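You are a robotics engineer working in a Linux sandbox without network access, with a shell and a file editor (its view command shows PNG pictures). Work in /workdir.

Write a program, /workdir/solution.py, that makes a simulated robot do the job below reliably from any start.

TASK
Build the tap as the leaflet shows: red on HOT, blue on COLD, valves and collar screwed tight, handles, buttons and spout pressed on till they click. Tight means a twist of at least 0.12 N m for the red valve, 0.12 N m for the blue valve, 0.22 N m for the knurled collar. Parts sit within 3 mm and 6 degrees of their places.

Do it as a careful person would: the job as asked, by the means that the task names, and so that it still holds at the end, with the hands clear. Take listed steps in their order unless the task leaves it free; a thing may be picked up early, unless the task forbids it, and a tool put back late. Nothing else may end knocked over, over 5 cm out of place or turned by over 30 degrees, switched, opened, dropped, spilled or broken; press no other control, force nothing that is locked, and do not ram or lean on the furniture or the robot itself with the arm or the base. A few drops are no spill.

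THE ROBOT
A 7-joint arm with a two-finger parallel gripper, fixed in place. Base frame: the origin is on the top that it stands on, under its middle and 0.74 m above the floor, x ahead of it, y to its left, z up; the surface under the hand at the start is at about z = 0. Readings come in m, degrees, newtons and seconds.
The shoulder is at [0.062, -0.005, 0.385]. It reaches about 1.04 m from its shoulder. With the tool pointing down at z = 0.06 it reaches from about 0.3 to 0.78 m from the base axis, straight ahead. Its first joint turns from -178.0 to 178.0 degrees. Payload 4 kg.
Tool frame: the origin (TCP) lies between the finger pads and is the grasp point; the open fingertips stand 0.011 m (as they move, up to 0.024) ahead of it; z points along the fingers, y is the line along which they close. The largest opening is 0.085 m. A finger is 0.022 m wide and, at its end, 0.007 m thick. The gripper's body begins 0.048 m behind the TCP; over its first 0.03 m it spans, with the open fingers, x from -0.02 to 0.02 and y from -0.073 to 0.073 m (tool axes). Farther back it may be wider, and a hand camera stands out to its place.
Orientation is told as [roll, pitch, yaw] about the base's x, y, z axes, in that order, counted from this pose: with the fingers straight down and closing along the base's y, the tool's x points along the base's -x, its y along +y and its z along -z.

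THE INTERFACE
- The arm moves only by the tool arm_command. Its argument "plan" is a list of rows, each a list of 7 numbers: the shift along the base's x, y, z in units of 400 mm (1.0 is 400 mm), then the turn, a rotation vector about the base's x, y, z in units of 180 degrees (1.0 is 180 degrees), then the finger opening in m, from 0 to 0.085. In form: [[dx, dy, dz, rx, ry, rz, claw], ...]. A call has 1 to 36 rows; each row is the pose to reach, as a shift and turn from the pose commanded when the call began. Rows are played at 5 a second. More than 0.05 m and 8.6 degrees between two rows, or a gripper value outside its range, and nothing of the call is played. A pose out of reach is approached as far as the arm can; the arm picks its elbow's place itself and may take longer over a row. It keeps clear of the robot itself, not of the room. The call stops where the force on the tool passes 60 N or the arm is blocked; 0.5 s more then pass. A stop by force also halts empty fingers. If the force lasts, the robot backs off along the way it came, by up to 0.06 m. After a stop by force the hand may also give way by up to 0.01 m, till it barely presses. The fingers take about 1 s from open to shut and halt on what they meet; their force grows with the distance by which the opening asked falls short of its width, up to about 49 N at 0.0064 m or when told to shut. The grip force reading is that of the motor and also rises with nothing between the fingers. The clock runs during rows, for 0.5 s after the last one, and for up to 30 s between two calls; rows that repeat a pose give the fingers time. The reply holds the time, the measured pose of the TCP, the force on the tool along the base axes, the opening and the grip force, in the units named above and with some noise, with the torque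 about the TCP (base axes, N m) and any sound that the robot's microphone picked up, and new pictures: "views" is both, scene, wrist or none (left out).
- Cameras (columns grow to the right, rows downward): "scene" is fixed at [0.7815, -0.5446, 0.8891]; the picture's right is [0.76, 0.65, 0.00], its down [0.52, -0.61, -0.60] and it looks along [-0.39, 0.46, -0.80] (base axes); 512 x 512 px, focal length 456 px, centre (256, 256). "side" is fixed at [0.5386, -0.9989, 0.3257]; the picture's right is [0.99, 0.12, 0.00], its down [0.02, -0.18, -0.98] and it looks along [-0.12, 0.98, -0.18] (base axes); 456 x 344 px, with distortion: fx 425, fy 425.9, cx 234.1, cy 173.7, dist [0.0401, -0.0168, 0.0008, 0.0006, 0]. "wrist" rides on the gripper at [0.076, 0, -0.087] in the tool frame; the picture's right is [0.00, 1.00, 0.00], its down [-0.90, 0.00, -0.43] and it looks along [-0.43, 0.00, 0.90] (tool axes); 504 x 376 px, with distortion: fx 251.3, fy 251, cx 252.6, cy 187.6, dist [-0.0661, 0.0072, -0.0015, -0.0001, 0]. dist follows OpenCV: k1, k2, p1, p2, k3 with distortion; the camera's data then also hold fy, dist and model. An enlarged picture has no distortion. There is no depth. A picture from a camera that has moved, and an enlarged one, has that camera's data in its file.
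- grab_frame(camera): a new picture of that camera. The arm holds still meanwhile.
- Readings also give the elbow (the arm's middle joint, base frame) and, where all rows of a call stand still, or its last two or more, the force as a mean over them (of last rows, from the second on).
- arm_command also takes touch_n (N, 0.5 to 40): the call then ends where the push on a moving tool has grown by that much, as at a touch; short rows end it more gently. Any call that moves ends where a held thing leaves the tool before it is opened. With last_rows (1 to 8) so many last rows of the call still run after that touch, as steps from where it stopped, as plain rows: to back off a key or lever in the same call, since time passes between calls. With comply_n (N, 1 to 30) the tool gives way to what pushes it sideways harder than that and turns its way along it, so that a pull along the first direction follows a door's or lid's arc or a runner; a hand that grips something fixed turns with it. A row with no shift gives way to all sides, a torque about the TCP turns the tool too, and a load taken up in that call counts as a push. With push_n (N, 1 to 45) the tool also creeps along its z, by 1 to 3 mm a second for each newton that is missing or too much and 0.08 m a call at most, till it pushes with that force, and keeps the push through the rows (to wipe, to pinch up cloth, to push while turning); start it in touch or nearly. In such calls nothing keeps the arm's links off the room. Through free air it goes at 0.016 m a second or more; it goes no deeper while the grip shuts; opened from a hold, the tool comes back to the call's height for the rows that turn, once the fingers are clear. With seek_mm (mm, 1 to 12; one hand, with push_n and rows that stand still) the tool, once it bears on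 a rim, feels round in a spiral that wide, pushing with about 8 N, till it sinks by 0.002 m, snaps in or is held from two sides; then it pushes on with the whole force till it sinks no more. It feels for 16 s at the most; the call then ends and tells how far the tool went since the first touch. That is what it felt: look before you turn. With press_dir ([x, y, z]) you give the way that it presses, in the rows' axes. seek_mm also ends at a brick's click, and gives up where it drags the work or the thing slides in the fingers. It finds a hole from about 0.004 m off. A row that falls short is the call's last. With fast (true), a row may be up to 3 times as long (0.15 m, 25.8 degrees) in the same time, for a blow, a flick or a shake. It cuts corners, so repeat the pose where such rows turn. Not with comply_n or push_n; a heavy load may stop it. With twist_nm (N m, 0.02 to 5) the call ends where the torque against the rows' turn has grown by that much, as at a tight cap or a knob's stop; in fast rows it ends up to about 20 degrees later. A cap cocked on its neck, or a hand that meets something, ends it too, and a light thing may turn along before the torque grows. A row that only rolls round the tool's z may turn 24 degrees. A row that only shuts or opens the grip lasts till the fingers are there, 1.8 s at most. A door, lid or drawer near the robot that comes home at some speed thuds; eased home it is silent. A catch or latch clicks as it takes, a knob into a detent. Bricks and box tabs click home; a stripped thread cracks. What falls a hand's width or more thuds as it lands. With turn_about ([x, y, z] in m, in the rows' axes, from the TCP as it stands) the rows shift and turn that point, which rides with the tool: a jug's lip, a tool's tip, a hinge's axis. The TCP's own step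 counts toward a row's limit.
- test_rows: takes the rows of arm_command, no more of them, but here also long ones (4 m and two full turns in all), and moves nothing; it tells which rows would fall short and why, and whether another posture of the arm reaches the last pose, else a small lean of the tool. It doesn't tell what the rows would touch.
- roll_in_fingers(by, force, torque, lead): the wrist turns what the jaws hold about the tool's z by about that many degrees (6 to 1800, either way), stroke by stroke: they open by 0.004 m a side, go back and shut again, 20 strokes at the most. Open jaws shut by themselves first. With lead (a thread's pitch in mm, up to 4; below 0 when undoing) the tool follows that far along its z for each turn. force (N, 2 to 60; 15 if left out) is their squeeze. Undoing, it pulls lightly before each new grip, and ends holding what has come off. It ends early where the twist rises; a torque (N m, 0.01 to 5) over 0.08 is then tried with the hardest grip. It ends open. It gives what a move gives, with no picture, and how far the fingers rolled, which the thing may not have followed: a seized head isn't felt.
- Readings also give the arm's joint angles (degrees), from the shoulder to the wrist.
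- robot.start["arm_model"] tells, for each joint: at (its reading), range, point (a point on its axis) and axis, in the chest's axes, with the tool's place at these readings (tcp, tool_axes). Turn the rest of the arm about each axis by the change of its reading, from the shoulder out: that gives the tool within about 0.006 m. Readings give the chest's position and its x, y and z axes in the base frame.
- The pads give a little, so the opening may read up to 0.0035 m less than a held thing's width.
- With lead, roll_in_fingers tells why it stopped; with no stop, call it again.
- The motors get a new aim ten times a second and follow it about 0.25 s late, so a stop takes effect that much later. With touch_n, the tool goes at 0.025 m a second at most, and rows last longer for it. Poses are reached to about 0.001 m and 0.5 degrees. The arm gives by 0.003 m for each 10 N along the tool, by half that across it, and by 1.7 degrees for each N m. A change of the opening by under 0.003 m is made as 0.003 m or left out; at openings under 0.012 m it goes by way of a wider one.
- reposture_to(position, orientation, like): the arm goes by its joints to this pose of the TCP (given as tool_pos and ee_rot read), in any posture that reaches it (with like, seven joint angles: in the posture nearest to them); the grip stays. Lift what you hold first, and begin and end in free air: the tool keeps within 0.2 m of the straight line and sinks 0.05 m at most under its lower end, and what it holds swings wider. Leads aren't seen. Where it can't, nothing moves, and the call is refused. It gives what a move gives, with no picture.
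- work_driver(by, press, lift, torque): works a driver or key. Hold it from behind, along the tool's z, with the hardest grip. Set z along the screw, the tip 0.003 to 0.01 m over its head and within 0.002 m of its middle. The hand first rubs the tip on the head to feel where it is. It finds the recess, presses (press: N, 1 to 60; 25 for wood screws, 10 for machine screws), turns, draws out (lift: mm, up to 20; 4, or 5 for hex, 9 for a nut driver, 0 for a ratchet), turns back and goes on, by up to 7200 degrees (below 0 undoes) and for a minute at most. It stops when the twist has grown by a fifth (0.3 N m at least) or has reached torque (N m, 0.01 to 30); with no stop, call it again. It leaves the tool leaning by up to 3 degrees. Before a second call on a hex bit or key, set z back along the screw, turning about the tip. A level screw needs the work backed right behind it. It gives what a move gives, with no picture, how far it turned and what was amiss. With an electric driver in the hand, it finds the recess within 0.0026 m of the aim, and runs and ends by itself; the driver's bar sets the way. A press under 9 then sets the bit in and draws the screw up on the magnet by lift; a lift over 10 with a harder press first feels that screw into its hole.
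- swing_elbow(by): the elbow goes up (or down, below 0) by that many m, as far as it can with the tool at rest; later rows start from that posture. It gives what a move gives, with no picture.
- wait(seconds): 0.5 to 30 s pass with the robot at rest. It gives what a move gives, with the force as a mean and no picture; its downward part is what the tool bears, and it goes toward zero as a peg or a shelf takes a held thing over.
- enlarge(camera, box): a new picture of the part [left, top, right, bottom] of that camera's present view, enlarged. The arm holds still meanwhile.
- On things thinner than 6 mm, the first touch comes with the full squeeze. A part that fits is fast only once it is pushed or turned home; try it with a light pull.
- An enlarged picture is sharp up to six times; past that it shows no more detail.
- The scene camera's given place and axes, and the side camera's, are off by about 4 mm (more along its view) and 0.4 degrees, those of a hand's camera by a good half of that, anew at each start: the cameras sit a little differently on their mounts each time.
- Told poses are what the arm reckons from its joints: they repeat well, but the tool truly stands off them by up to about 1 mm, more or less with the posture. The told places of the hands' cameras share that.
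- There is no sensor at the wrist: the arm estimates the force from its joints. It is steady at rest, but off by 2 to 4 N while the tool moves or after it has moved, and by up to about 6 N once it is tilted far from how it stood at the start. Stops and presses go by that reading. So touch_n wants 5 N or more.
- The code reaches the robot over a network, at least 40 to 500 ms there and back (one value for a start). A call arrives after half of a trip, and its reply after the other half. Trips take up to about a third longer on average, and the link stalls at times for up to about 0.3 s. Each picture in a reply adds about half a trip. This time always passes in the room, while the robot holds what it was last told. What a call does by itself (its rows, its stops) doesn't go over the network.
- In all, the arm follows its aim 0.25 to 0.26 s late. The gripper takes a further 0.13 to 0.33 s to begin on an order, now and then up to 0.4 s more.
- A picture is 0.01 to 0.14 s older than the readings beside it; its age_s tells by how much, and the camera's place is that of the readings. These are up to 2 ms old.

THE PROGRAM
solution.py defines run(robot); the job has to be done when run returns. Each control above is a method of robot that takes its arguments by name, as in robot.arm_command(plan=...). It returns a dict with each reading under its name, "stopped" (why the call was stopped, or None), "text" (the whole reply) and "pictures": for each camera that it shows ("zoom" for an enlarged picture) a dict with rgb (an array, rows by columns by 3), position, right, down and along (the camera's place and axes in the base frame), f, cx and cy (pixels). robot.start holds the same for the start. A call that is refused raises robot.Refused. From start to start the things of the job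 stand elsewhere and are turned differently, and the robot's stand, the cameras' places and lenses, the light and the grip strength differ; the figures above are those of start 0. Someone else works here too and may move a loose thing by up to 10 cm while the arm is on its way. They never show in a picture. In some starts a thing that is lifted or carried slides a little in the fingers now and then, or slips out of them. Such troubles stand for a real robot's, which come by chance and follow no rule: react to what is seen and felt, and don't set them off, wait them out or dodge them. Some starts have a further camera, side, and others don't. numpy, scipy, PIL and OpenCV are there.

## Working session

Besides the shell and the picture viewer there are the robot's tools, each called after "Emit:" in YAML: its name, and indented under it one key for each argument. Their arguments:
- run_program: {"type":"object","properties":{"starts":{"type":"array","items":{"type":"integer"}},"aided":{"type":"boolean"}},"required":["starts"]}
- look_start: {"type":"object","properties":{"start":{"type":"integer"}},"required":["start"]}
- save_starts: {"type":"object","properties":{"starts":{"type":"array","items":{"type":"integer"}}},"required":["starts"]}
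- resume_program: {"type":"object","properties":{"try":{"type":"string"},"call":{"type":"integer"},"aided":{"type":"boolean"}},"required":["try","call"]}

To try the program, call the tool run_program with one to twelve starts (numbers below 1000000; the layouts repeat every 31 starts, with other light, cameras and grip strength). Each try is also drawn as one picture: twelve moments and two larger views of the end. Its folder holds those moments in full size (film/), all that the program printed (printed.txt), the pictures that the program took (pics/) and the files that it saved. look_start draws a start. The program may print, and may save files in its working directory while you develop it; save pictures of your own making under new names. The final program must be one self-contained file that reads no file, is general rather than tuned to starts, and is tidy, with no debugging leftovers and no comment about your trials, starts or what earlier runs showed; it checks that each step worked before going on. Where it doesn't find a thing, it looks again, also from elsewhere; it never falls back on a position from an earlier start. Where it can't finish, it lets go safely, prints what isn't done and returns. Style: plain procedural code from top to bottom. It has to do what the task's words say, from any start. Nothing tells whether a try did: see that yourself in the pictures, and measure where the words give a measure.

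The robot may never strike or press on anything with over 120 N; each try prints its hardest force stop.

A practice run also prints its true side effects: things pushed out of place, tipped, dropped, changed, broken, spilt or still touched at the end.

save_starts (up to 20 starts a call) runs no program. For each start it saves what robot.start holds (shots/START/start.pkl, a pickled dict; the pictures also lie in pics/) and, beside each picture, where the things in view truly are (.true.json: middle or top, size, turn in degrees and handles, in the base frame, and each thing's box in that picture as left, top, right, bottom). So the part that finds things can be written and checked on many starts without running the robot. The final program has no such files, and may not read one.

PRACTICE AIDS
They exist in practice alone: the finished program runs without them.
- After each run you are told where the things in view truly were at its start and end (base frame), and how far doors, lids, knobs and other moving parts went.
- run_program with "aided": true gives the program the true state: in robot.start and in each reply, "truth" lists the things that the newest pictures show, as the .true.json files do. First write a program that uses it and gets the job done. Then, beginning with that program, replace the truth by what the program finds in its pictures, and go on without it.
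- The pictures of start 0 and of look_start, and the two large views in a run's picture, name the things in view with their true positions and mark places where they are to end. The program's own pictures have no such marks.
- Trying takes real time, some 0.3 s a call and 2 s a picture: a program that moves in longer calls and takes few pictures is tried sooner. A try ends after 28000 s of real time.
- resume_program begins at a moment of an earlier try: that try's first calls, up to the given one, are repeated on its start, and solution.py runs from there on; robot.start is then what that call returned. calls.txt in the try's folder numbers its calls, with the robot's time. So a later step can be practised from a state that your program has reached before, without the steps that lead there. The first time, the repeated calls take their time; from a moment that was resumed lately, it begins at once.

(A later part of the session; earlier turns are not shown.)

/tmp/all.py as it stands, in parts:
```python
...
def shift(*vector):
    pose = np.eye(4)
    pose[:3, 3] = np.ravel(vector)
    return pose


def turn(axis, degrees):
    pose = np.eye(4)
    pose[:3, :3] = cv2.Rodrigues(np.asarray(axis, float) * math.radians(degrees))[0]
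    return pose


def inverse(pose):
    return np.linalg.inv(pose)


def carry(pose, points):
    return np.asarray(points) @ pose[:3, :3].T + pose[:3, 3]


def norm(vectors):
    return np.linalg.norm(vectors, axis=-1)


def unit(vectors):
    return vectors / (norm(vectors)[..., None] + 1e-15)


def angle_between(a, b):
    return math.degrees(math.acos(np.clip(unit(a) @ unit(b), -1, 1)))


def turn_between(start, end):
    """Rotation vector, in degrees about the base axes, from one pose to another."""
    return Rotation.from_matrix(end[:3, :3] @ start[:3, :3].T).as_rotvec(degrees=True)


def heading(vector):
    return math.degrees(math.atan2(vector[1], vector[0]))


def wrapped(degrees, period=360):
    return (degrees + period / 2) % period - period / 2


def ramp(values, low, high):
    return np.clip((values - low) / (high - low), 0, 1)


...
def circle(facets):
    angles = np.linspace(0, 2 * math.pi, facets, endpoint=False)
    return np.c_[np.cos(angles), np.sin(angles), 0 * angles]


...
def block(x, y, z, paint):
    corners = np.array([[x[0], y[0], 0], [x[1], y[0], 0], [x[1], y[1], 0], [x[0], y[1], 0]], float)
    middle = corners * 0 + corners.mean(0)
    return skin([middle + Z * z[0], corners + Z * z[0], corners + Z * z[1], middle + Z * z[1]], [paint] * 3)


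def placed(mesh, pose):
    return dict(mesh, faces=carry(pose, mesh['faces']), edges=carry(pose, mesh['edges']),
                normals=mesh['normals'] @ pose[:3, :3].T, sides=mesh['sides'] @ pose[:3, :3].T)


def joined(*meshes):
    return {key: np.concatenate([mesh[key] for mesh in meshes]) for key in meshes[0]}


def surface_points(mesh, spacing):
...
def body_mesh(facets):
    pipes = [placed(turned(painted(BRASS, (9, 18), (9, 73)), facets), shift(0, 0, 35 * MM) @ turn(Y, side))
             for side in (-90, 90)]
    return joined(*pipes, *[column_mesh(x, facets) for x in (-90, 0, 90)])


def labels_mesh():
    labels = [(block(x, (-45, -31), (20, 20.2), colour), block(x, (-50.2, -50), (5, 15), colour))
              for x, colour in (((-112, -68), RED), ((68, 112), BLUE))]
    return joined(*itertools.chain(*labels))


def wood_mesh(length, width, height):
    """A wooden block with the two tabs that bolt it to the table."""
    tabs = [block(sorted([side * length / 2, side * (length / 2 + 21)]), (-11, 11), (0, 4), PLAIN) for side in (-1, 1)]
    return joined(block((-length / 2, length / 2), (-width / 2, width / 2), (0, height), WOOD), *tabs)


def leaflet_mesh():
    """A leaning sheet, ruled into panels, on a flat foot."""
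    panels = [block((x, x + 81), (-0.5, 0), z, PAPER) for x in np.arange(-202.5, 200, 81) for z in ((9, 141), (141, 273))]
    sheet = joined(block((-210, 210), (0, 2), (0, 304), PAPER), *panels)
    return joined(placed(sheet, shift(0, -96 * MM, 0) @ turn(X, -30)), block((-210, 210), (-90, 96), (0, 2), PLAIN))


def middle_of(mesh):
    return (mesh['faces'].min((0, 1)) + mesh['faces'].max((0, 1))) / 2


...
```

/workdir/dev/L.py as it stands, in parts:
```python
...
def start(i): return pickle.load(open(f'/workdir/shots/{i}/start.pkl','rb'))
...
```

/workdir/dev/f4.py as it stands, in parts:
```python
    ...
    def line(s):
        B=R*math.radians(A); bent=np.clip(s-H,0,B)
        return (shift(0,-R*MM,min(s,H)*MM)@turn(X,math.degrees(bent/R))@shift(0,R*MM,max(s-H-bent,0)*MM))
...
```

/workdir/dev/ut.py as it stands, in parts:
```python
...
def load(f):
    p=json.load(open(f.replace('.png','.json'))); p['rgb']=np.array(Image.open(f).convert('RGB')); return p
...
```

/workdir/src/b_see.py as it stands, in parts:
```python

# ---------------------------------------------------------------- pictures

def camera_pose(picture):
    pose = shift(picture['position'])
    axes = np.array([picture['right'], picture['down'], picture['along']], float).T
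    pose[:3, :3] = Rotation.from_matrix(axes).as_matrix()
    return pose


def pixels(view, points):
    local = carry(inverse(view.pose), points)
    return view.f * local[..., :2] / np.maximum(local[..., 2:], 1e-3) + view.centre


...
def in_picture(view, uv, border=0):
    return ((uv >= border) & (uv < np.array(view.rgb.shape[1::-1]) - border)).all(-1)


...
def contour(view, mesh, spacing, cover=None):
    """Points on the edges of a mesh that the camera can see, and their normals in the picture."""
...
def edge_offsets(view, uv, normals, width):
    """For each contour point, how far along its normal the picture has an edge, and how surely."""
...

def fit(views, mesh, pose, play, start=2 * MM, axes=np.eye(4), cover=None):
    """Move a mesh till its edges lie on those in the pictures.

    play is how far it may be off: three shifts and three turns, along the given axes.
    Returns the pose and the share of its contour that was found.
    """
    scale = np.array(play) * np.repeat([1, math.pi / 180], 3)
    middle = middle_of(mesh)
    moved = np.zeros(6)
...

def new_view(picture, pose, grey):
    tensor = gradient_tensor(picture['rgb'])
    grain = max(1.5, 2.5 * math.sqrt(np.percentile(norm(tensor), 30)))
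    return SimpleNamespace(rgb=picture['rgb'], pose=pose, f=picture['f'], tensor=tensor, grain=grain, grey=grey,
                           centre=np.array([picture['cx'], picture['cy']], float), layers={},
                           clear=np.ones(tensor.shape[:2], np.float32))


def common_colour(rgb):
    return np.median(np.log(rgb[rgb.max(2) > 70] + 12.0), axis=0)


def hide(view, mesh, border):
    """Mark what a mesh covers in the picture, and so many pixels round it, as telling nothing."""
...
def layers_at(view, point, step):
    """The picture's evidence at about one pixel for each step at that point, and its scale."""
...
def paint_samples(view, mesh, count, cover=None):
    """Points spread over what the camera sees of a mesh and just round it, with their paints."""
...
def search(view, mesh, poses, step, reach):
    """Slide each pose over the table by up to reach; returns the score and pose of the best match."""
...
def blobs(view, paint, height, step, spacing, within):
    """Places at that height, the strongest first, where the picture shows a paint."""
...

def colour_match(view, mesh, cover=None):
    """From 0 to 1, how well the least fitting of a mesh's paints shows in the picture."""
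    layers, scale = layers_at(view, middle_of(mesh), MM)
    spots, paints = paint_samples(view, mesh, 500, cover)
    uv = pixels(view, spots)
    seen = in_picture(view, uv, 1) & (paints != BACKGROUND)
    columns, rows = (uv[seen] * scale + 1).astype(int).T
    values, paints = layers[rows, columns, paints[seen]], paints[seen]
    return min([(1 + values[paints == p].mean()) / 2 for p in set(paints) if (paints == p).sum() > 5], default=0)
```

```bash
cd /workdir; python - <<'E'
p='src/b_see.py'; s=open(p).read()
a=s.index("def fit(views"); b=s.index("def new_view(")
s=s[:a]+'''def fit(views, mesh, pose, play, start=2 * MM, axes=np.eye(4), others=(), sway=(0, 0, 0, 0, 0, 0)):
    """Move a mesh till its edges lie on those in the pictures.

    play is how far it may be off: three shifts and three turns, along the given axes. sway is the same
    for the camera on its mount. Returns the pose and the share of the contour that was found.
    """
    scale = np.array([*play, *sway]) * np.tile(np.repeat([1, math.pi / 180], 3), 2)
    middle = middle_of(mesh)
    covers = [joined(view.arm, *others) for view in views]
    moved = np.zeros(12)
    for blur in np.geomspace(start, 0.15 * MM, 6):
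        outlines = [contour(view, placed(mesh, pose), 4, cover) for view, cover in zip(views, covers)]
        outlines = [(view, carry(inverse(pose), points), normals)
                    for view, (points, normals) in zip(views, outlines) if len(points) > 10]
        if not outlines:
            return pose, 0.0
        for _ in range(4):
            pivot = carry(pose, middle)
            matrix, target, found = np.eye(12), -moved, []
            for view, points, normals in outlines:
                points = carry(pose, points)
                uv, local = pixels(view, points), carry(inverse(view.pose), points)
                width = max(blur * view.f / local[:, 2].mean(), 1.0)
                offsets, weights = edge_offsets(view, uv, normals, width)
                seen = np.c_[normals * view.f, -((uv - view.centre) * normals).sum(1)] / local[:, 2:]
                push = seen @ view.pose[:3, :3].T
                rows = np.c_[push @ axes[:3, :3], np.cross(points - pivot, push) @ axes[:3, :3],
                             -seen, -np.cross(local, seen)] * scale / width
                matrix = matrix + 0.1 * (rows.T * weights) @ rows
                target = target + 0.1 * (rows.T * weights) @ offsets / width
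                found.append(weights)
            step = np.linalg.solve(matrix, target)
            moved = moved + step
            slide, spin, camera_slide, camera_spin = (step * scale).reshape(4, 3)
            pose = shift(pivot + axes[:3, :3] @ slide) @ turn(axes[:3, :3] @ spin, 180 / math.pi) @ shift(-pivot) @ pose
            for view in views:
                view.pose = view.pose @ shift(camera_slide) @ turn(camera_spin, 180 / math.pi)
    return pose, float(np.concatenate(found).mean())


'''+s[b:]
s=s.replace("def new_view(picture, pose, grey):","def new_view(picture, pose, grey, arm):")
s=s.replace("centre=np.array([picture['cx'], picture['cy']], float), layers={},","centre=np.array([picture['cx'], picture['cy']], float), arm=arm, layers={},")
s=s.replace('''def colour_match(view, mesh, cover=None):''','''def colour_match(view, mesh, others=()):''').replace("paint_samples(view, mesh, 500, cover)","paint_samples(view, mesh, 500, joined(view.arm, *others))")
s+='''

def letter_turn(view, button, paint):
    """By how many degrees a button must be turned about its axis for x to be its letter's right, and how surely."""
    x, y = np.meshgrid(*[np.arange(-5.5, 5.55, 0.1)] * 2)
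    if paint == RED:
        ink = (abs(x) < 3.3) & (abs(y) < 4) & ((abs(x) > 1.6) | (abs(y) < 0.7))
    else:
        ink = (abs(np.hypot(x, y) - 2.9) < 0.75) & ((x < 0) | (abs(y) > 1.2))
    letter = cv2.GaussianBlur(ink.astype(np.float32), (0, 0), 2)[8:-8, 8:-8]
    face, green = np.dstack([x, y, 16 + 0 * x]) * MM, view.rgb[..., 1].astype(np.float32)
    scores = []
    for degrees in range(-180, 180):
        uv = pixels(view, carry(button @ turn(Z, degrees), face)) - 0.5
        patch = cv2.remap(green, uv.astype(np.float32), None, cv2.INTER_LINEAR)
        scores.append(cv2.matchTemplate(patch, letter, cv2.TM_CCOEFF_NORMED).max())
    return int(np.argmax(scores)) - 180, max(scores)
'''
open(p,'w').write(s)
E
cat > src/c_things.py <<'E'


# ---------------------------------------------------------------- things

ROUND = range(0, 360, 15)


def resting(mesh, tilt, yaw):
    """Pose of a mesh that is tipped by that much and rests with its middle over the origin."""
    pose = turn(Z, yaw) @ tilt @ shift(-middle_of(mesh))
    return shift(0, 0, -carry(pose, mesh['faces'])[..., 2].min()) @ pose


def new_thing(name, mesh, rough, paint, step, reach, rests):
    """step and reach tell how finely and how far round a patch of its paint a thing is looked for."""
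    return SimpleNamespace(name=name, kind=name, mesh=mesh, rough=rough, paint=paint, step=step * MM, reach=reach * MM,
                           rests=rests, tumbles=[], points=surface_points(rough, min(step, 6) * MM), pose=None,
                           size=norm(np.ptp(mesh['faces'], axis=(0, 1))), last_seen=None, done=False)


def new_fixtures():
    board, rack, holder = wood_mesh(280, 100, 20), wood_mesh(120, 40, 16), wood_mesh(50, 50, 32)
    sheet, half_round = leaflet_mesh(), [turn(Z, yaw) for yaw in range(0, 180, 12)]
    return (new_thing('tap', joined(body_mesh(32), board), joined(body_mesh(10), board), BRASS, 7, 70, half_round),
            new_thing('leaflet', sheet, sheet, PAPER, 8, 110, [turn(Z, yaw) for yaw in range(-32, 33, 4)]),
            new_thing('rack', rack, rack, WOOD, 5, 50, half_round),
            new_thing('holder', holder, holder, WOOD, 4, 30, half_round))


def waist(centre, width, depth, turns, across=X):
    """Places to grip: a frame for each, with y across the fingers, the width, and how far the pads reach below."""
    return [(turn(Z, degrees) @ shift(np.array(centre) * MM) @ turn(np.cross(Y, across), 90), width * MM, depth * MM)
            for degrees in turns]


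def new_part(kind, paint, x):
    """landing is the height at which a part comes to rest on the tap, home that at which it is fast."""
    make, step, reach, period, tilts, landing, home = {
        'valve': (valve_mesh, 3, 33, 60, [(X, 90), (X, 0)], 55, 50),
        'shroud': (shroud_mesh, 2.5, 20, 15, [(X, 0), (X, 90), (X, 180)], 70, 70),
        'handle': (handle_mesh, 3, 33, 90, [(X, 0), (X, 180), (X, 27), (X, 153)], 94.8, 93),
        'button': (button_mesh, 2, 12, 15, [(X, 0), (X, 90), (X, 50), (X, 180)], 112, 110),
        'liner': (liner_mesh, 2.5, 20, 15, [(X, 0), (X, 82), (X, 180)], 79, 60),
        'collar': (collar_mesh, 2.5, 25, 15, [(X, 0), (X, 90), (X, 180)], 75.2, 70.5),
        'spout': (spout_mesh, 5, 90, 360, [(X, 3), (Y, 90), (Y, -90)], 54.5, 52.5)}[kind]
    mesh = make(paint, 32)
    rests = [[resting(mesh, turn(axis, tilt), yaw) for yaw in range(0, 360 if tilt % 180 else period, 15)]
             for axis, tilt in tilts]
    name = {RED: 'red ', BLUE: 'blue '}.get(paint, '') + kind + {-90: ' on HOT', 0: '', 90: ' on COLD'}[x]
    part = new_thing(name, mesh, make(paint, 12), paint, step, reach, rests[0])
    part.kind, part.tumbles = kind, sum(rests[1:], [])
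    part.x, part.landing, part.home = x * MM, landing * MM, home * MM
    part.spins = {'handle': (0, 90, 180, 270), 'button': (0, 180) if paint == RED else (0,), 'spout': (0,)}.get(kind, ROUND)
    part.waists = {
        'valve': (waist((0, 0, 25), 27.7, 10, range(0, 360, 60)) + waist((0, 0, 25), 24, 6, range(30, 360, 60))
                  + waist((0, 0, 28), 56, 8, [0], Z) + waist((0, 0, 28), 56, 8, [0], -Z)),
        'shroud': waist((0, 0, 10), 37, 7, ROUND),
        'handle': (waist((0, 0, 14), 58, 9, range(0, 360, 90)) + waist((0, 24, 14), 11.7, 8, range(0, 360, 90))
                   + waist((0, 24, 14), 11.7, 8, range(0, 360, 90), -X)),
        'button': waist((0, 0, 10), 19, 4.5, ROUND),
        'liner': waist((0, 0, 27), 32, 4.5, ROUND),
        'collar': waist((0, 0, 17), 42.8, 7.5, ROUND),
        'spout': (waist((0, -3, 108), 21, 15, [0]) + waist((0, -3, 108), 21, 15, [0], -X)
                  + waist((0, 0, 75), 21, 8, ROUND))}[kind]
    return part


def new_parts():
    """The parts in the order of the leaflet."""
    return [new_part(*part) for part in (
        ('valve', RED, -90), ('valve', BLUE, 90), ('shroud', BRASS, -90), ('shroud', BRASS, 90),
        ('handle', RED, -90), ('handle', BLUE, 90), ('button', RED, -90), ('button', BLUE, 90),
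        ('liner', WHITE, 0), ('collar', BRASS, 0), ('spout', BRASS, 0))]


def centre_of(thing, pose=None):
    return carry(thing.pose if pose is None else pose, middle_of(thing.mesh))
E
cat > src/d_arm.py <<'E'


# ---------------------------------------------------------------- the arm

class Mishap(Exception):
    """A step did not go as it should."""


now = SimpleNamespace()

SHOULDER = np.array([0.06, 0, 0.3847])
UPPER_ARM, FOREARM, HAND = 0.4207, 0.3144, 0.3093
JOINT_LOW, JOINT_HIGH = np.array([(-165, 165), (-120, 120), (-1, 1), (12, 140), (-165, 165), (-110, 110), (-160, 160)]).T
LEVERS = np.radians([0.9, 0.9, 0.6, 0.65, 0.35, 0.35, 0.13])
CORNERS = np.array(list(itertools.product((0, 1), repeat=3)))[:, None]
STAND = surface_points(joined(block((-105, 125), (-130, 227), (0, 102), PLAIN), block((5, 115), (-55, 55), (100, 450), PLAIN),
                              block((-90, -20), (140, 210), (100, 900), PLAIN)), 12 * MM)


def tool_pose(joints):
    a, b, c, d, e, f, g = joints
    upper = shift(SHOULDER) @ turn(Z, a) @ shift(0, -0.0117, 0) @ turn(Y, b) @ turn(Z, -c)
    fore = upper @ shift(0, 0.0127, UPPER_ARM) @ turn(Y, d) @ turn(Z, -e)
    return fore @ shift(0, 0, FOREARM) @ turn(Y, f) @ turn(Z, 180 - g) @ shift(0, 0, HAND)


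def postures(tool):
    """The sets of joint angles that reach a pose with the elbow straight up and with room to spare."""
    wrist = tool[:3, 3] - HAND * tool[:3, 2] - SHOULDER
    bend = math.acos(np.clip((wrist @ wrist - UPPER_ARM ** 2 - FOREARM ** 2) / (2 * UPPER_ARM * FOREARM), -1, 1))
    lean = (math.atan2(math.hypot(*wrist[:2]), wrist[2])
            - math.atan2(FOREARM * math.sin(bend), UPPER_ARM + FOREARM * math.cos(bend)))
    a, b, d = heading(wrist), math.degrees(lean), math.degrees(bend)
    rest = (turn(Z, a) @ turn(Y, b + d))[:3, :3].T @ tool[:3, :3]
    e, f, g = -heading(rest[:, 2]), math.degrees(math.acos(np.clip(rest[2, 2], -1, 1))), heading(rest[2])
    both = wrapped(np.array([[a, b, 0, d, e, f, g], [a, b, 0, d, e + 180, -f, g + 180]]))
    return list(both[((both > JOINT_LOW) & (both < JOINT_HIGH)).all(1)])


def joint_span(start, end):
    return np.abs(end - start).max()


def fingertip(opening):
    """How far the fingertips stand ahead of the grasp point."""
    return math.sqrt(0.0575 ** 2 - (opening / 2 - 0.0066) ** 2) - 0.0338


def arm_boxes(joints, opening, load=None):
    """Low and high corners of boxes in the tool's frame: fingers, gripper, camera, wrist, forearm and load."""
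    w, t = opening / 2 / MM, fingertip(opening) / MM
    finger = [((-11, w, t - 38), (11, w + 7, t)), ((-11, w + 7, t - 38), (11, w + 14, t - 6)),
              ((-17, w, t - 60), (17, w + 34, t - 37))]
    other = [((low[0], -high[1], low[2]), (high[0], -low[1], high[2])) for low, high in finger]
    body = [((-22, -64 - w / 4, -98), (22, 64 + w / 4, t - 59)), ((-60, -48, -170), (42, 48, -78)),
            ((35, -20, -126), (105, 20, -76)), ((30, -52, -170), (80, 52, -134)), ((-52, -52, -365), (52, 52, -170))]
    forearm = (turn(Y, joints[5]) @ turn(Z, 180 - joints[6]))[2, :3]
    links = [(centre - 55, centre + 55) for centre in (-Z * HAND / MM - forearm * along for along in (100, 200))]
    boxes = np.array(finger + other + body + links) * MM
    return boxes if load is None else np.concatenate([boxes, [[load.min(0), load.max(0)]]])


def present_boxes(joints):
    return arm_boxes(joints, now.width, carry(now.hold, now.held.points) if now.held else None)


def known_things(*left_out):
    return [thing for thing in now.things
            if thing.pose is not None and thing is not now.held and all(thing is not other for other in left_out)]


def obstacles(*left_out):
    return np.concatenate([STAND] + [carry(thing.pose, thing.points) for thing in known_things(*left_out)])


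def clearance(tool, boxes, points, enough):
    """Distance from boxes that ride on the tool to the nearest point, up to enough."""
    local = (points - tool[:3, 3]) @ tool[:3, :3]
    local = local[((local > boxes[:, 0].min(0) - enough) & (local < boxes[:, 1].max(0) + enough)).all(1)]
    for low, high in boxes:
        outside = np.maximum(np.maximum(low - local, local - high), 0)
        enough = min(enough, math.sqrt(np.einsum('ij,ij->i', outside, outside).min(initial=1)))
    return enough


def headroom(tool, boxes):
    """Height of the boxes over the table; nothing, where they leave the space round the tap."""
    corners = carry(tool, boxes[:, 0] + CORNERS * (boxes[:, 1] - boxes[:, 0]))
    if now.tap.pose is not None and (carry(inverse(now.tap.pose), corners[:, :-3])[..., :2] > (0.68, 0.46)).any():
        return 0
    return corners[..., 2].min()


def take_readings(reply):
    now.tool = shift(reply['tool_pos'])
    now.tool[:3, :3] = Rotation.from_euler('xyz', reply['ee_rot'], degrees=True).as_matrix() * [-1, 1, -1]
    now.joints, now.force = np.array(reply['joint angles']), np.array(reply['force'])
    now.width, now.stop = min(reply['gripper_width'], 0.085), reply['stopped']
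    now.clicked |= any(word in str(reply.get('heard')) for word in ('snap', 'click'))


def command(control, **arguments):
    try:
        reply = getattr(now.robot, control)(**arguments)
    except now.robot.Refused as refusal:
        raise Mishap(f'{control} was refused: {refusal}')
    take_readings(reply)
    return reply


def stand_still(rows=1, **options):
    command('arm_command', plan=[[0, 0, 0, 0, 0, 0, now.opening]] * rows, **options)


def set_fingers(opening):
    if abs(opening - now.opening) > MM:
        now.opening = float(min(opening, 0.085))
        stand_still()


def move(goal, step=0.04, **options):
    """Move the hand along a straight line. It may be stopped by a touch that is asked for, but by nothing else."""
    slide, spin = goal[:3, 3] - now.tool[:3, 3], turn_between(now.tool, goal)
    count = min(36, 1 + int(max(norm(slide) / step, norm(spin) / 8)))
    shares = np.arange(1, count + 1)[:, None] / count
    command('arm_command', plan=np.c_[shares * slide / 0.4, shares * spin / 180, 0 * shares + now.opening].tolist(), **options)
    if now.stop and not options:
        raise Mishap(now.stop)


def lifted(pose, height):
    return shift(0, 0, height) @ pose


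def miss(goal):
    """How far the fingers are from where they would be in that pose."""
    return norm(goal[:3, 3] - now.tool[:3, 3]) + 0.03 * math.radians(norm(turn_between(now.tool, goal)))


def settle(goal, within=0.6 * MM):
    for _ in range(4):
        if miss(goal) < within:
            return
        move(goal)
    if miss(goal) > 3 * MM:
        raise Mishap('the hand does not get to its place')


def line_is_clear(start, end, joints, points):
    """Whether the hand can go straight without coming much nearer to anything than it is at the start."""
    boxes, slide, spin = present_boxes(joints), end[:3, 3] - start[:3, 3], turn_between(start, end)
    needed = clearance(start, boxes, points, 12 * MM) - 2 * MM
    for share in np.linspace(0, 1, 2 + int(norm(slide) / 0.01 + norm(spin) / 3))[1:]:
        tool = shift(start[:3, 3] + share * slide) @ turn(spin, share) @ shift(-start[:3, 3]) @ start
        if clearance(tool, boxes, points, 12 * MM) < needed or headroom(tool, boxes) <= 0:
            return False
    return True


def swing_is_clear(start, end, points):
    for joints in np.linspace(start, end, 2 + int(np.abs(end - start) @ LEVERS / 0.025)):
        tool, boxes = tool_pose(joints), present_boxes(joints)
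        if headroom(tool, boxes) < 0.03 or clearance(tool, boxes, points, 0.02) < 0.02:
            return False
    return True


def ways_out(tool, joints, points):
    """Poses, with their joint angles, to which the hand can back straight off; the nearest first."""
    inwards = unit(SHOULDER - tool[:3, 3]) * (1, 1, 0)
    for distance in (0.04, 0.08, 0.14, 0.2):
        for way in (Z, -tool[:3, 2], unit(Z + inwards), unit(0.3 * Z - tool[:3, 2] * (1, 1, 0))):
            pose = shift(distance * way) @ tool
            nearest = min(postures(pose), key=lambda other: joint_span(joints, other), default=None)
            if nearest is not None and line_is_clear(tool, pose, joints, points):
                yield pose, nearest
                break


def swing(end):
    """Go to these joint angles, all joints together."""
    for joints in np.linspace(now.joints, end, 2 + int(joint_span(now.joints[:6], end[:6]) / 60))[1:]:
        tool = tool_pose(joints)
        orientation = Rotation.from_matrix(tool[:3, :3] * [-1, 1, -1]).as_euler('xyz', degrees=True)
        command('reposture_to', position=tool[:3, 3].tolist(), orientation=orientation.tolist(), like=joints.tolist())
        if now.stop:
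            raise Mishap(now.stop)


def travel(goal, joints):
    """Take the hand to a pose and posture by a way that is clear of everything known."""
    points = obstacles()
    if (miss(goal) < 0.1 and norm(turn_between(now.tool, goal)) < 20 and joint_span(now.joints, joints) < 70
            and line_is_clear(now.tool, goal, joints, points)):
        return move(goal)
    ends = [(goal, joints), *ways_out(goal, joints, points)]
    for attempt in range(6):
        for rise, (_, end) in itertools.product((0, 12, 25, 40)[:1 + attempt], ends[:3 + attempt]):
            bends = [(now.joints + end) / 2 - rise * np.eye(7)[1]] if rise else []
            if all(swing_is_clear(a, b, points) for a, b in zip([now.joints, *bends], [*bends, end])):
                for stage in (*bends, end):
                    swing(stage)
                return settle(goal, 3 * MM)
        outs = list(itertools.islice(ways_out(now.tool, now.joints, points), 2))
        if outs:
            move(outs[min(attempt, len(outs) - 1)][0])
    raise Mishap('there is no clear way for the arm')


def cheapest(options, judge):
    """Of (cost, option) pairs the best, as (cost, result); judge(option) gives a further cost and the result."""
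    best = (math.inf, None)
    for cost, option in sorted(options, key=lambda pair: pair[0]):
        if cost + 0.3 >= best[0]:
            break
        further, result = judge(option)
        if cost + further < best[0]:
            best = (cost + further, result)
    return best


def awkwardness(tool, rise, start):
    """Cost of working with the hand between a pose and one so much higher, and the joint angles at the top."""
    best = (math.inf, None)
    for low, high in itertools.product(postures(tool), postures(lifted(tool, rise))):
        cost = (0.8 * (angle_between(tool[:3, 2], -Z) / 30) ** 2 + joint_span(start, high) / 120
                + (joint_span(low, high) / 40) ** 2 + 1 - ramp(min(abs(low[5]), abs(high[5])), 3, 18))
        best = min(best, (cost, high), key=lambda pair: pair[0])
    return best


def go_to_any(poses, costs, rise=0):
    """Travel to the handiest of some poses, or so much above it. Returns the one chosen."""
    points = obstacles()

    def judge(option):
        top = lifted(option[0], rise)
        boxes = present_boxes(option[1])
        gap = min(clearance(top, boxes, points, 0.02), headroom(top, boxes))
        return (0.02 - gap) * 100 if gap > 5 * MM else math.inf, option

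    rated = [(awkwardness(pose, rise, now.joints), pose) for pose in poses]
    choice = cheapest([(cost + more, (pose, joints)) for ((cost, joints), pose), more in zip(rated, costs)], judge)[1]
    if choice is None:
        raise Mishap('the place is out of reach')
    travel(lifted(choice[0], rise), choice[1])
    return choice[0]


def hand_pose(point, side, tilt=0):
    """The tool at a point, with its camera towards that side; tilt lifts the camera."""
    return shift(point) @ turn(Z, side) @ turn(Y, -tilt) @ turn(X, 180)
E
cat > src/e_look.py <<'E'


# ---------------------------------------------------------------- finding

LIKE_ENOUGH = 0.45


def new_camera(name, picture):
    pose = camera_pose(picture)
    return SimpleNamespace(
        mount=inverse(now.tool) @ pose if name == 'wrist' else pose, fix=np.eye(4), grey=common_colour(picture['rgb']),
        lens=np.array([[picture['f'], 0, picture['cx']], [0, picture['f'], picture['cy']], [0, 0, 1]]),
        distortion=np.array(picture.get('dist', np.zeros(5))), size=np.array(picture['rgb'].shape[1::-1], float))


def look(name, point=None, window=0.0):
    """A new view through a camera: all of it, or a window of that height round a point."""
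    camera = now.cameras[name]
    middle = half = camera.size / 2
    if point is not None:
        pose = (now.tool if name == 'wrist' else np.eye(4)) @ camera.mount @ camera.fix
        local = np.maximum(carry(inverse(pose), point), (-1, -1, 0.02))
        half = half * np.clip(window * camera.lens[0, 0] * norm(local) / local[2] ** 2 / camera.size[1], 1 / 6, 1)
        middle = cv2.projectPoints(local, np.zeros(3), np.zeros(3), camera.lens, camera.distortion)[0].ravel()
        middle = np.clip(middle, half, camera.size - half)
    box = np.clip([middle - half, middle + half], 0, camera.size).ravel()
    picture = now.robot.enlarge(camera=name, box=box.tolist())['pictures']['zoom']
    boxes = arm_boxes(now.joints, now.width)[:7 if name == 'wrist' else None] / MM
    arm = placed(joined(*[block(*box.T, PLAIN) for box in boxes]), now.tool)
    view = new_view(picture, camera_pose(picture) @ camera.fix, camera.grey, arm)
    view.camera = name
    hide(view, arm, 2)
    return view


def other_meshes(*left_out):
    meshes = [placed(thing.rough, thing.pose) for thing in known_things(*left_out)]
    if now.held and all(now.held is not thing for thing in left_out):
        meshes.append(placed(now.held.rough, now.tool @ now.hold))
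    return meshes


def on_table(points):
    if now.tap.pose is None:
        return norm(points) < 1.1
    return (abs(carry(inverse(now.tap.pose), points)[:, :2]) < (0.65, 0.42)).all(1)


def likeness(view, thing, pose, play, start, axes=np.eye(4)):
    """Fit a thing near that pose. Returns how like the picture it is, from 0 to 1, and the fitted pose."""
    others = other_meshes(thing)
    pose, edges = fit([view], thing.mesh, pose, play, start, axes, others)
    return min(edges, colour_match(view, placed(thing.mesh, pose), others) + 0.15), pose


def examine(view, thing, poses, reach):
    """The best fit for a thing that rests within reach of one of these poses, and its likeness."""
    pose = search(view, thing.rough, poses, thing.step / 2, reach)[1]
    tip = {'valve': 5, 'spout': 2, 'tap': 0.1, 'leaflet': 0.1}.get(thing.kind, 1.5)
    return likeness(view, thing, pose, [4 * MM, 4 * MM, 1.5 * MM, tip, tip, 5], thing.step)


def variants(thing, pose):
    """A pose, and the same turned a little about the upright."""
    centre = centre_of(thing, pose)
    return [shift(centre) @ turn(Z, yaw) @ shift(-centre) @ pose for yaw in (0, -4, 4, -8, 8)]


def find_in(camera, wanted, tumbled=False):
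    """Look for things in a camera's whole view, and make sure of each in a close view."""
    view = look(camera)
    for mesh in other_meshes():
        hide(view, mesh, 1)
    for thing in wanted:
        facing = turn(Z, heading(now.tap.pose[:, 0])) if thing.kind == 'leaflet' else np.eye(4)
        rests = [facing @ rest for rest in thing.rests + (thing.tumbles if tumbled else [])]
        places = blobs(view, thing.paint, centre_of(thing, rests[0])[2], thing.step, 0.8 * thing.reach, on_table)
        matches = [search(view, thing.rough, [shift(*place[:2], 0) @ rest for rest in rests], thing.step, thing.reach)
                   for place in places[:40]]
        tried = [centre_of(other) for other in known_things() if other.kind not in ('tap', 'spout')]
        for score, pose in sorted(matches, key=lambda match: -match[0])[:6]:
            centre = centre_of(thing, pose)
            if score < 0.22 or any(norm(centre - place) < 0.012 for place in tried):
                continue
            tried.append(centre)
            close = look(camera, centre, thing.size + 0.025)
            here = [shift(*centre[:2], 0) @ rest for rest in rests] if thing.size < 0.1 else variants(thing, pose)
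            score, pose = examine(close, thing, here, 4 * thing.step)
            if score > LIKE_ENOUGH:
                thing.pose = pose
                hide(view, placed(thing.rough, pose), 1)
                break


def view_from_above(point, distance, turned_by=0):
    """Take the wrist camera to where it looks down on a point."""
    mount = now.cameras['wrist'].mount
    aim = carry(mount, distance * Z)
    side = heading(point - SHOULDER) + turned_by
    options = list(itertools.product(range(-180, 180, 30), (0, 15, 30, 45, 60)))
    go_to_any([hand_pose(point, side + more, tilt) @ shift(-aim) for more, tilt in options],
              [abs(more) / 60 for more, _ in options])


def find(wanted, tumbled=False):
    """Find things with the scene camera, and with the wrist camera from more and more places."""
    def missing():
        return [thing for thing in wanted if thing.pose is None]

    find_in('scene', missing(), tumbled)
    places = [carry(now.tap.pose, (x, y, 0)) for y in (0.12, -0.2) for x in (0, -0.33, 0.33)]
    hints = [thing.last_seen * (1, 1, 0) for thing in missing() if thing.last_seen is not None]
    if hints:
        places = hints[:1] + sorted(places, key=lambda place: norm(place - hints[0]))
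    for index, place in enumerate(places):
        if not missing():
            break
        try:
            view_from_above(place, 0.3 if hints and index == 0 else 0.42)
        except Mishap:
            continue
        find_in('wrist', missing(), tumbled)
        if missing() and index % 3 == 0:
            find_in('scene', missing(), tumbled)


def find_tap():
    """Find the tap in the scene camera's view and tell its HOT side by the labels; the arm makes way if need be."""
    tap, labels = now.tap, labels_mesh()
    for side in (None, 0, -60, 60):
        if side is not None:
            move(lifted(now.tool, max(0.4 - now.tool[2, 3], 0)))
            swing(np.array([side, -5, 0, 95, 0, 90, 0]))
        tap.pose = None
        find_in('scene', [tap])
        if tap.pose is not None:
            view = look('scene', centre_of(tap), 0.3)
            ways = [tap.pose, tap.pose @ turn(Z, 180)]
            inks = [ink_share(view, placed(labels, pose), other_meshes()) for pose in ways]
            if max(inks) > 2 * min(inks) + 0.03:
                tap.pose = ways[np.argmax(inks)]
                return
    tap.pose = None
    raise Mishap('the tap was not found')


def correct_camera(views, play, sway, start):
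    """Fit the tap and the camera's mount together."""
    told = views[0].pose
    body = body_mesh(32) if views[0].camera == 'wrist' else now.tap.mesh
    now.tap.pose, edges = fit(views, body, now.tap.pose, play, start, others=other_meshes(now.tap), sway=sway)
    camera = now.cameras[views[0].camera]
    camera.fix = camera.fix @ inverse(told) @ views[0].pose
    return edges


def measure_tap():
    """Look at the tap from all round, to learn its place and how the cameras truly sit."""
    tap, views = now.tap, []
    tap.pose = shift(*tap.pose[:2, 3], 0) @ turn(Z, heading(tap.pose[:, 0]))
    set_fingers(0.085)
    outwards = heading(tap.pose[:3, 3] - SHOULDER)
    for side, tilt in ((-120, 0), (0, 0), (120, 0), (60, -30)):
        options = list(itertools.product((0, -20, 20, -40, 40), (0.16, 0.2, 0.25)))
        go_to_any([hand_pose(carry(tap.pose, (0, 0, 0.06)), outwards + side + more, tilt) @ shift(0, 0, 0.06 - height)
                   for more, height in options], [abs(more) / 10 + 30 * height for more, height in options])
        if not views:
            rough = search(look('wrist'), tap.rough, [tap.pose], 1.5 * MM, 0.025)[1]
            tap.pose = rough
        views += [look('wrist', carry(tap.pose, (x, 0, 0.05)), 0.085) for x in (-0.09, 0, 0.09)]
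    if correct_camera(views, [5 * MM, 5 * MM, 0.3 * MM, 0.03, 0.03, 1], [3 * MM] * 3 + [0.4] * 3, 3 * MM) < 0.3:
        raise Mishap('the tap does not look as it should')
    views = [look('scene', carry(tap.pose, (x, 0, 0.03)), 0.18) for x in (-0.07, 0.07)]
    correct_camera(views, [0] * 6, [6 * MM] * 3 + [0.4] * 3, 8 * MM)


def get_to_know_the_table():
    find_tap()
    find([now.leaflet])
    measure_tap()
    order = ['spout', 'rack', 'handle', 'collar', 'shroud', 'valve', 'button', 'liner']
    wanted = sorted([thing for thing in now.things if thing.kind in order], key=lambda thing: order.index(thing.kind))
    find(wanted)
    if wanted[0].pose is not None:
        now.holder.pose = shift(*wanted[0].pose[:2, 3], 0) @ turn(Z, heading(wanted[0].pose[:, 0]))
E
cat >> src/b_see.py <<'E'


def ink_share(view, labels, others):
    """How much of the labels' places shows their colours."""
    layers, scale = layers_at(view, middle_of(labels), 0.5 * MM)
    spots, paints = paint_samples(view, labels, 6000)
    uv = pixels(view, spots)
    seen = in_picture(view, uv, 1) & (paints != BACKGROUND)
    columns, rows = (uv[seen] * scale + 1).astype(int).T
    return np.maximum(layers[rows, columns, paints[seen]], 0).sum() / max(seen.sum(), 1)
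E
cat > src/h_run.py <<'E'


def begin(robot):
    now.robot, now.clicked, now.held, now.hold, now.opening = robot, False, None, None, 0.085
    take_readings(robot.start)
    now.cameras = {name: new_camera(name, robot.start['pictures'][name]) for name in ('scene', 'wrist')}
    now.tap, now.leaflet, now.rack, now.holder = new_fixtures()
    now.parts = new_parts()
    now.things = [now.tap, now.leaflet, now.rack, now.holder, *now.parts]
E
cat > dev/hooks.py <<'E'


# ======== development hooks
import time as _time, pickle as _pickle, os as _os
from PIL import Image as _Image
np.set_printoptions(precision=4, suppress=True, linewidth=200)
_D = SimpleNamespace(t0=_time.time(), c0=_time.process_time(), sim=0.0, n=0, calls=0, save=True)
def log(*a):
    print('[%4d c%-3d r%-4d cpu%-3d]' % (_D.sim, _D.calls, _time.time() - _D.t0, _time.process_time() - _D.c0), *a, flush=True)
def _p(pose):
    if now.tap.pose is not None: pose = inverse(now.tap.pose) @ pose
    return '(%.1f %.1f %.1f | yaw %.1f tilt %.1f)' % (*(pose[:3, 3] / MM), heading(pose[:, 0]), angle_between(pose[:3, 2], Z))
def _overlay(view, mesh, others, tag):
    im = np.ascontiguousarray(view.rgb).copy()
    pts, n = contour(view, mesh, 4, joined(view.arm, *others))
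    if len(pts):
        uv = pixels(view, pts); o, w = edge_offsets(view, uv, n, 1.0)
        for (u, v), ww in zip(uv, w):
            cv2.circle(im, (int((u - .5) * 16), int((v - .5) * 16)), 8, (0, 255, 0) if ww > 0.4 else (255, 0, 255), -1, cv2.LINE_AA, 4)
    cv2.putText(im, tag, (4, 14), 0, 0.45, (0, 0, 0), 3); cv2.putText(im, tag, (4, 14), 0, 0.45, (255, 255, 0), 1)
    _D.n += 1
    _Image.fromarray(im).save('fit_%03d.jpg' % _D.n, quality=88)
def _wrap(name, after=None, before=None):
    f = globals().get(name)
    if f is None: return
    def g(*a, **k):
        if before: before(*a, **k)
        r = f(*a, **k)
        if after: after(r, *a, **k)
        return r
    globals()[name] = g
def _cmd(r, control, **k):
    _D.sim = r['time']; _D.calls += 1
    extra = {a: b for a, b in k.items() if a not in ('plan', 'position', 'orientation', 'like')}
    notes = [l for l in r['text'].split('\n') if l.split(':')[0] not in ('time', 'tool_pos', 'ee_rot', 'force', 'ft_torque', 'gripper_width', 'finger_force', 'joint angles', 'elbow', 'chest position', 'chest axes', 'mean force') and not l.startswith('joints allow')]
    log('   .', control[:5], len(k.get('plan', [])), _p(now.tool @ turn(X, 180)), 'w%.1f' % (now.width / MM), 'F', now.force, 'J', np.round(now.joints).astype(int), extra or '', '>> ' + ' | '.join(notes) if notes else '')
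_wrap('command', _cmd)
def _look(r, *a, **k):
    _D.calls += 1; r.number = _D.calls
_wrap('look', _look)
def _fit(r, views, mesh, pose, play, start=0, axes=None, others=(), sway=None):
    if _D.save:
        for v in views: _overlay(v, placed(mesh, r[0]), others, 'c%d e%.2f' % (v.number, r[1]))
    d = inverse(pose) @ r[0]
    log('      fit #%d c%d edges %.2f moved' % (_D.n, views[0].number, r[1]), np.round((carry(r[0], middle_of(mesh)) - carry(pose, middle_of(mesh))) / MM, 1), np.round(turn_between(pose, r[0]), 1))
_wrap('fit', _fit)
_wrap('likeness', lambda r, view, thing, *a, **k: log('    like', view.camera, thing.name, '%.2f' % r[0], _p(r[1])))
_wrap('ink_share', lambda r, *a: log('    ink %.3f' % r))
_wrap('letter_turn', lambda r, *a: log('    letter', r))
_wrap('correct_camera', lambda r, views, *a: log('  camera', views[0].camera, now.cameras[views[0].camera].fix[:3, 3] / MM, turn_between(np.eye(4), now.cameras[views[0].camera].fix), 'tap', now.tap.pose[:3, 3], heading(now.tap.pose[:, 0]), now.tap.pose[:3, 2]))
_wrap('find_in', lambda r, camera, wanted, *a: log('  find_in', camera, 'missing:', [t.name for t in wanted if t.pose is None]))
def _known(*a):
    for t in now.things:
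        log('  KNOWN', t.name, None if t.pose is None else (centre_of(t), round(heading(t.pose[:, 0]), 1), _p(t.pose)))
_wrap('get_to_know_the_table', _known)
def _dump(tag):
    _pickle.dump({k: v for k, v in vars(now).items() if k != 'robot'}, open('state_%s_c%d.pkl' % (tag, _D.calls), 'wb'))
E
cat > dev/r_know.py <<'E'
def run(robot):
    begin(robot)
    get_to_know_the_table()
    _dump('known')
E
cat > dev/mk.sh <<'E'
#!/bin/bash
cd /workdir; cat src/*.py dev/hooks.py "$@" > solution.py; python -m py_compile solution.py && wc -l solution.py
E
dev/mk.sh dev/r_know.py; python - <<'E'
import time
t=time.time()
exec(open('/workdir/solution.py').read())
print(time.time()-t)
t=time.time(); F=new_fixtures(); P=new_parts(); print(time.time()-t,[len(x.points) for x in (*F,*P)],len(STAND))
rng=np.random.default_rng(0)
for _ in range(5):
    q=rng.uniform(JOINT_LOW,JOINT_HIGH); q[2]=0; q[1]=abs(q[1])/3
    T=tool_pose(q); print(q.round(),[ (p.round(),round(norm(tool_pose(p)[:3,3]-T[:3,3]),4),round(norm(turn_between(T,tool_pose(p))),2)) for p in postures(T)])
print(waist((0,0,28),56,8,[0],Z)[0][0], waist((0,0,28),56,8,[0],X)[0][0])
E
```

```text
1069 solution.py
0.3790090084075928
0.31968021392822266 [4785, 11744, 1122, 1314, 726, 726, 1264, 1264, 864, 864, 498, 498, 1224, 1660, 1274] 5932
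[ 45.  18.   0.  14. 103.  91.  34.] [(array([ 45.,  18.,   0.,  14., 104.,  91.,  34.]), np.float64(0.001), np.float64(0.0)), (array([  45.,   18.,    0.,   14.,  -76.,  -91., -146.]), np.float64(0.001), np.float64(0.0))]
[  76.    3.    0.  116. -164.   79. -149.] [(array([  76.,    3.,    0.,  116., -164.,   79., -149.]), np.float64(0.001), np.float64(0.0)), (array([ 76.,   3.,   0., 116.,  16., -79.,  31.]), np.float64(0.001), np.float64(0.0))]
[  76.   26.    0.   81.  -66.  -17. -151.] [(array([ 76.,  26.,   0.,  81., 114.,  17.,  29.]), np.float64(0.001), np.float64(0.0)), (array([  76.,   26.,    0.,   81.,  -66.,  -17., -151.]), np.float64(0.001), np.float64(0.0))]
[-124.   14.    0.   91.  -38.  109.  154.] [(array([-124.,   14.,    0.,   91.,  -38.,  109.,  154.]), np.float64(0.001), np.float64(0.0)), (array([-124.,   14.,    0.,   91.,  142., -109.,  -26.]), np.float64(0.001), np.float64(0.0))]
[  61.   12.    0.   62. -120.   49.    8.] [(array([  61.,   12.,    0.,   62., -120.,   49.,    8.]), np.float64(0.001), np.float64(0.0))]
[[ 1.     0.     0.     0.   ]
 [ 0.     0.    -1.     0.   ]
 [ 0.     1.     0.     0.028]
 [ 0.     0.     0.     1.   ]] [[ 0.     1.     0.     0.   ]
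 [-1.     0.     0.     0.   ]
 [ 0.     0.     1.     0.028]
 [ 0.     0.     0.     1.   ]]
```

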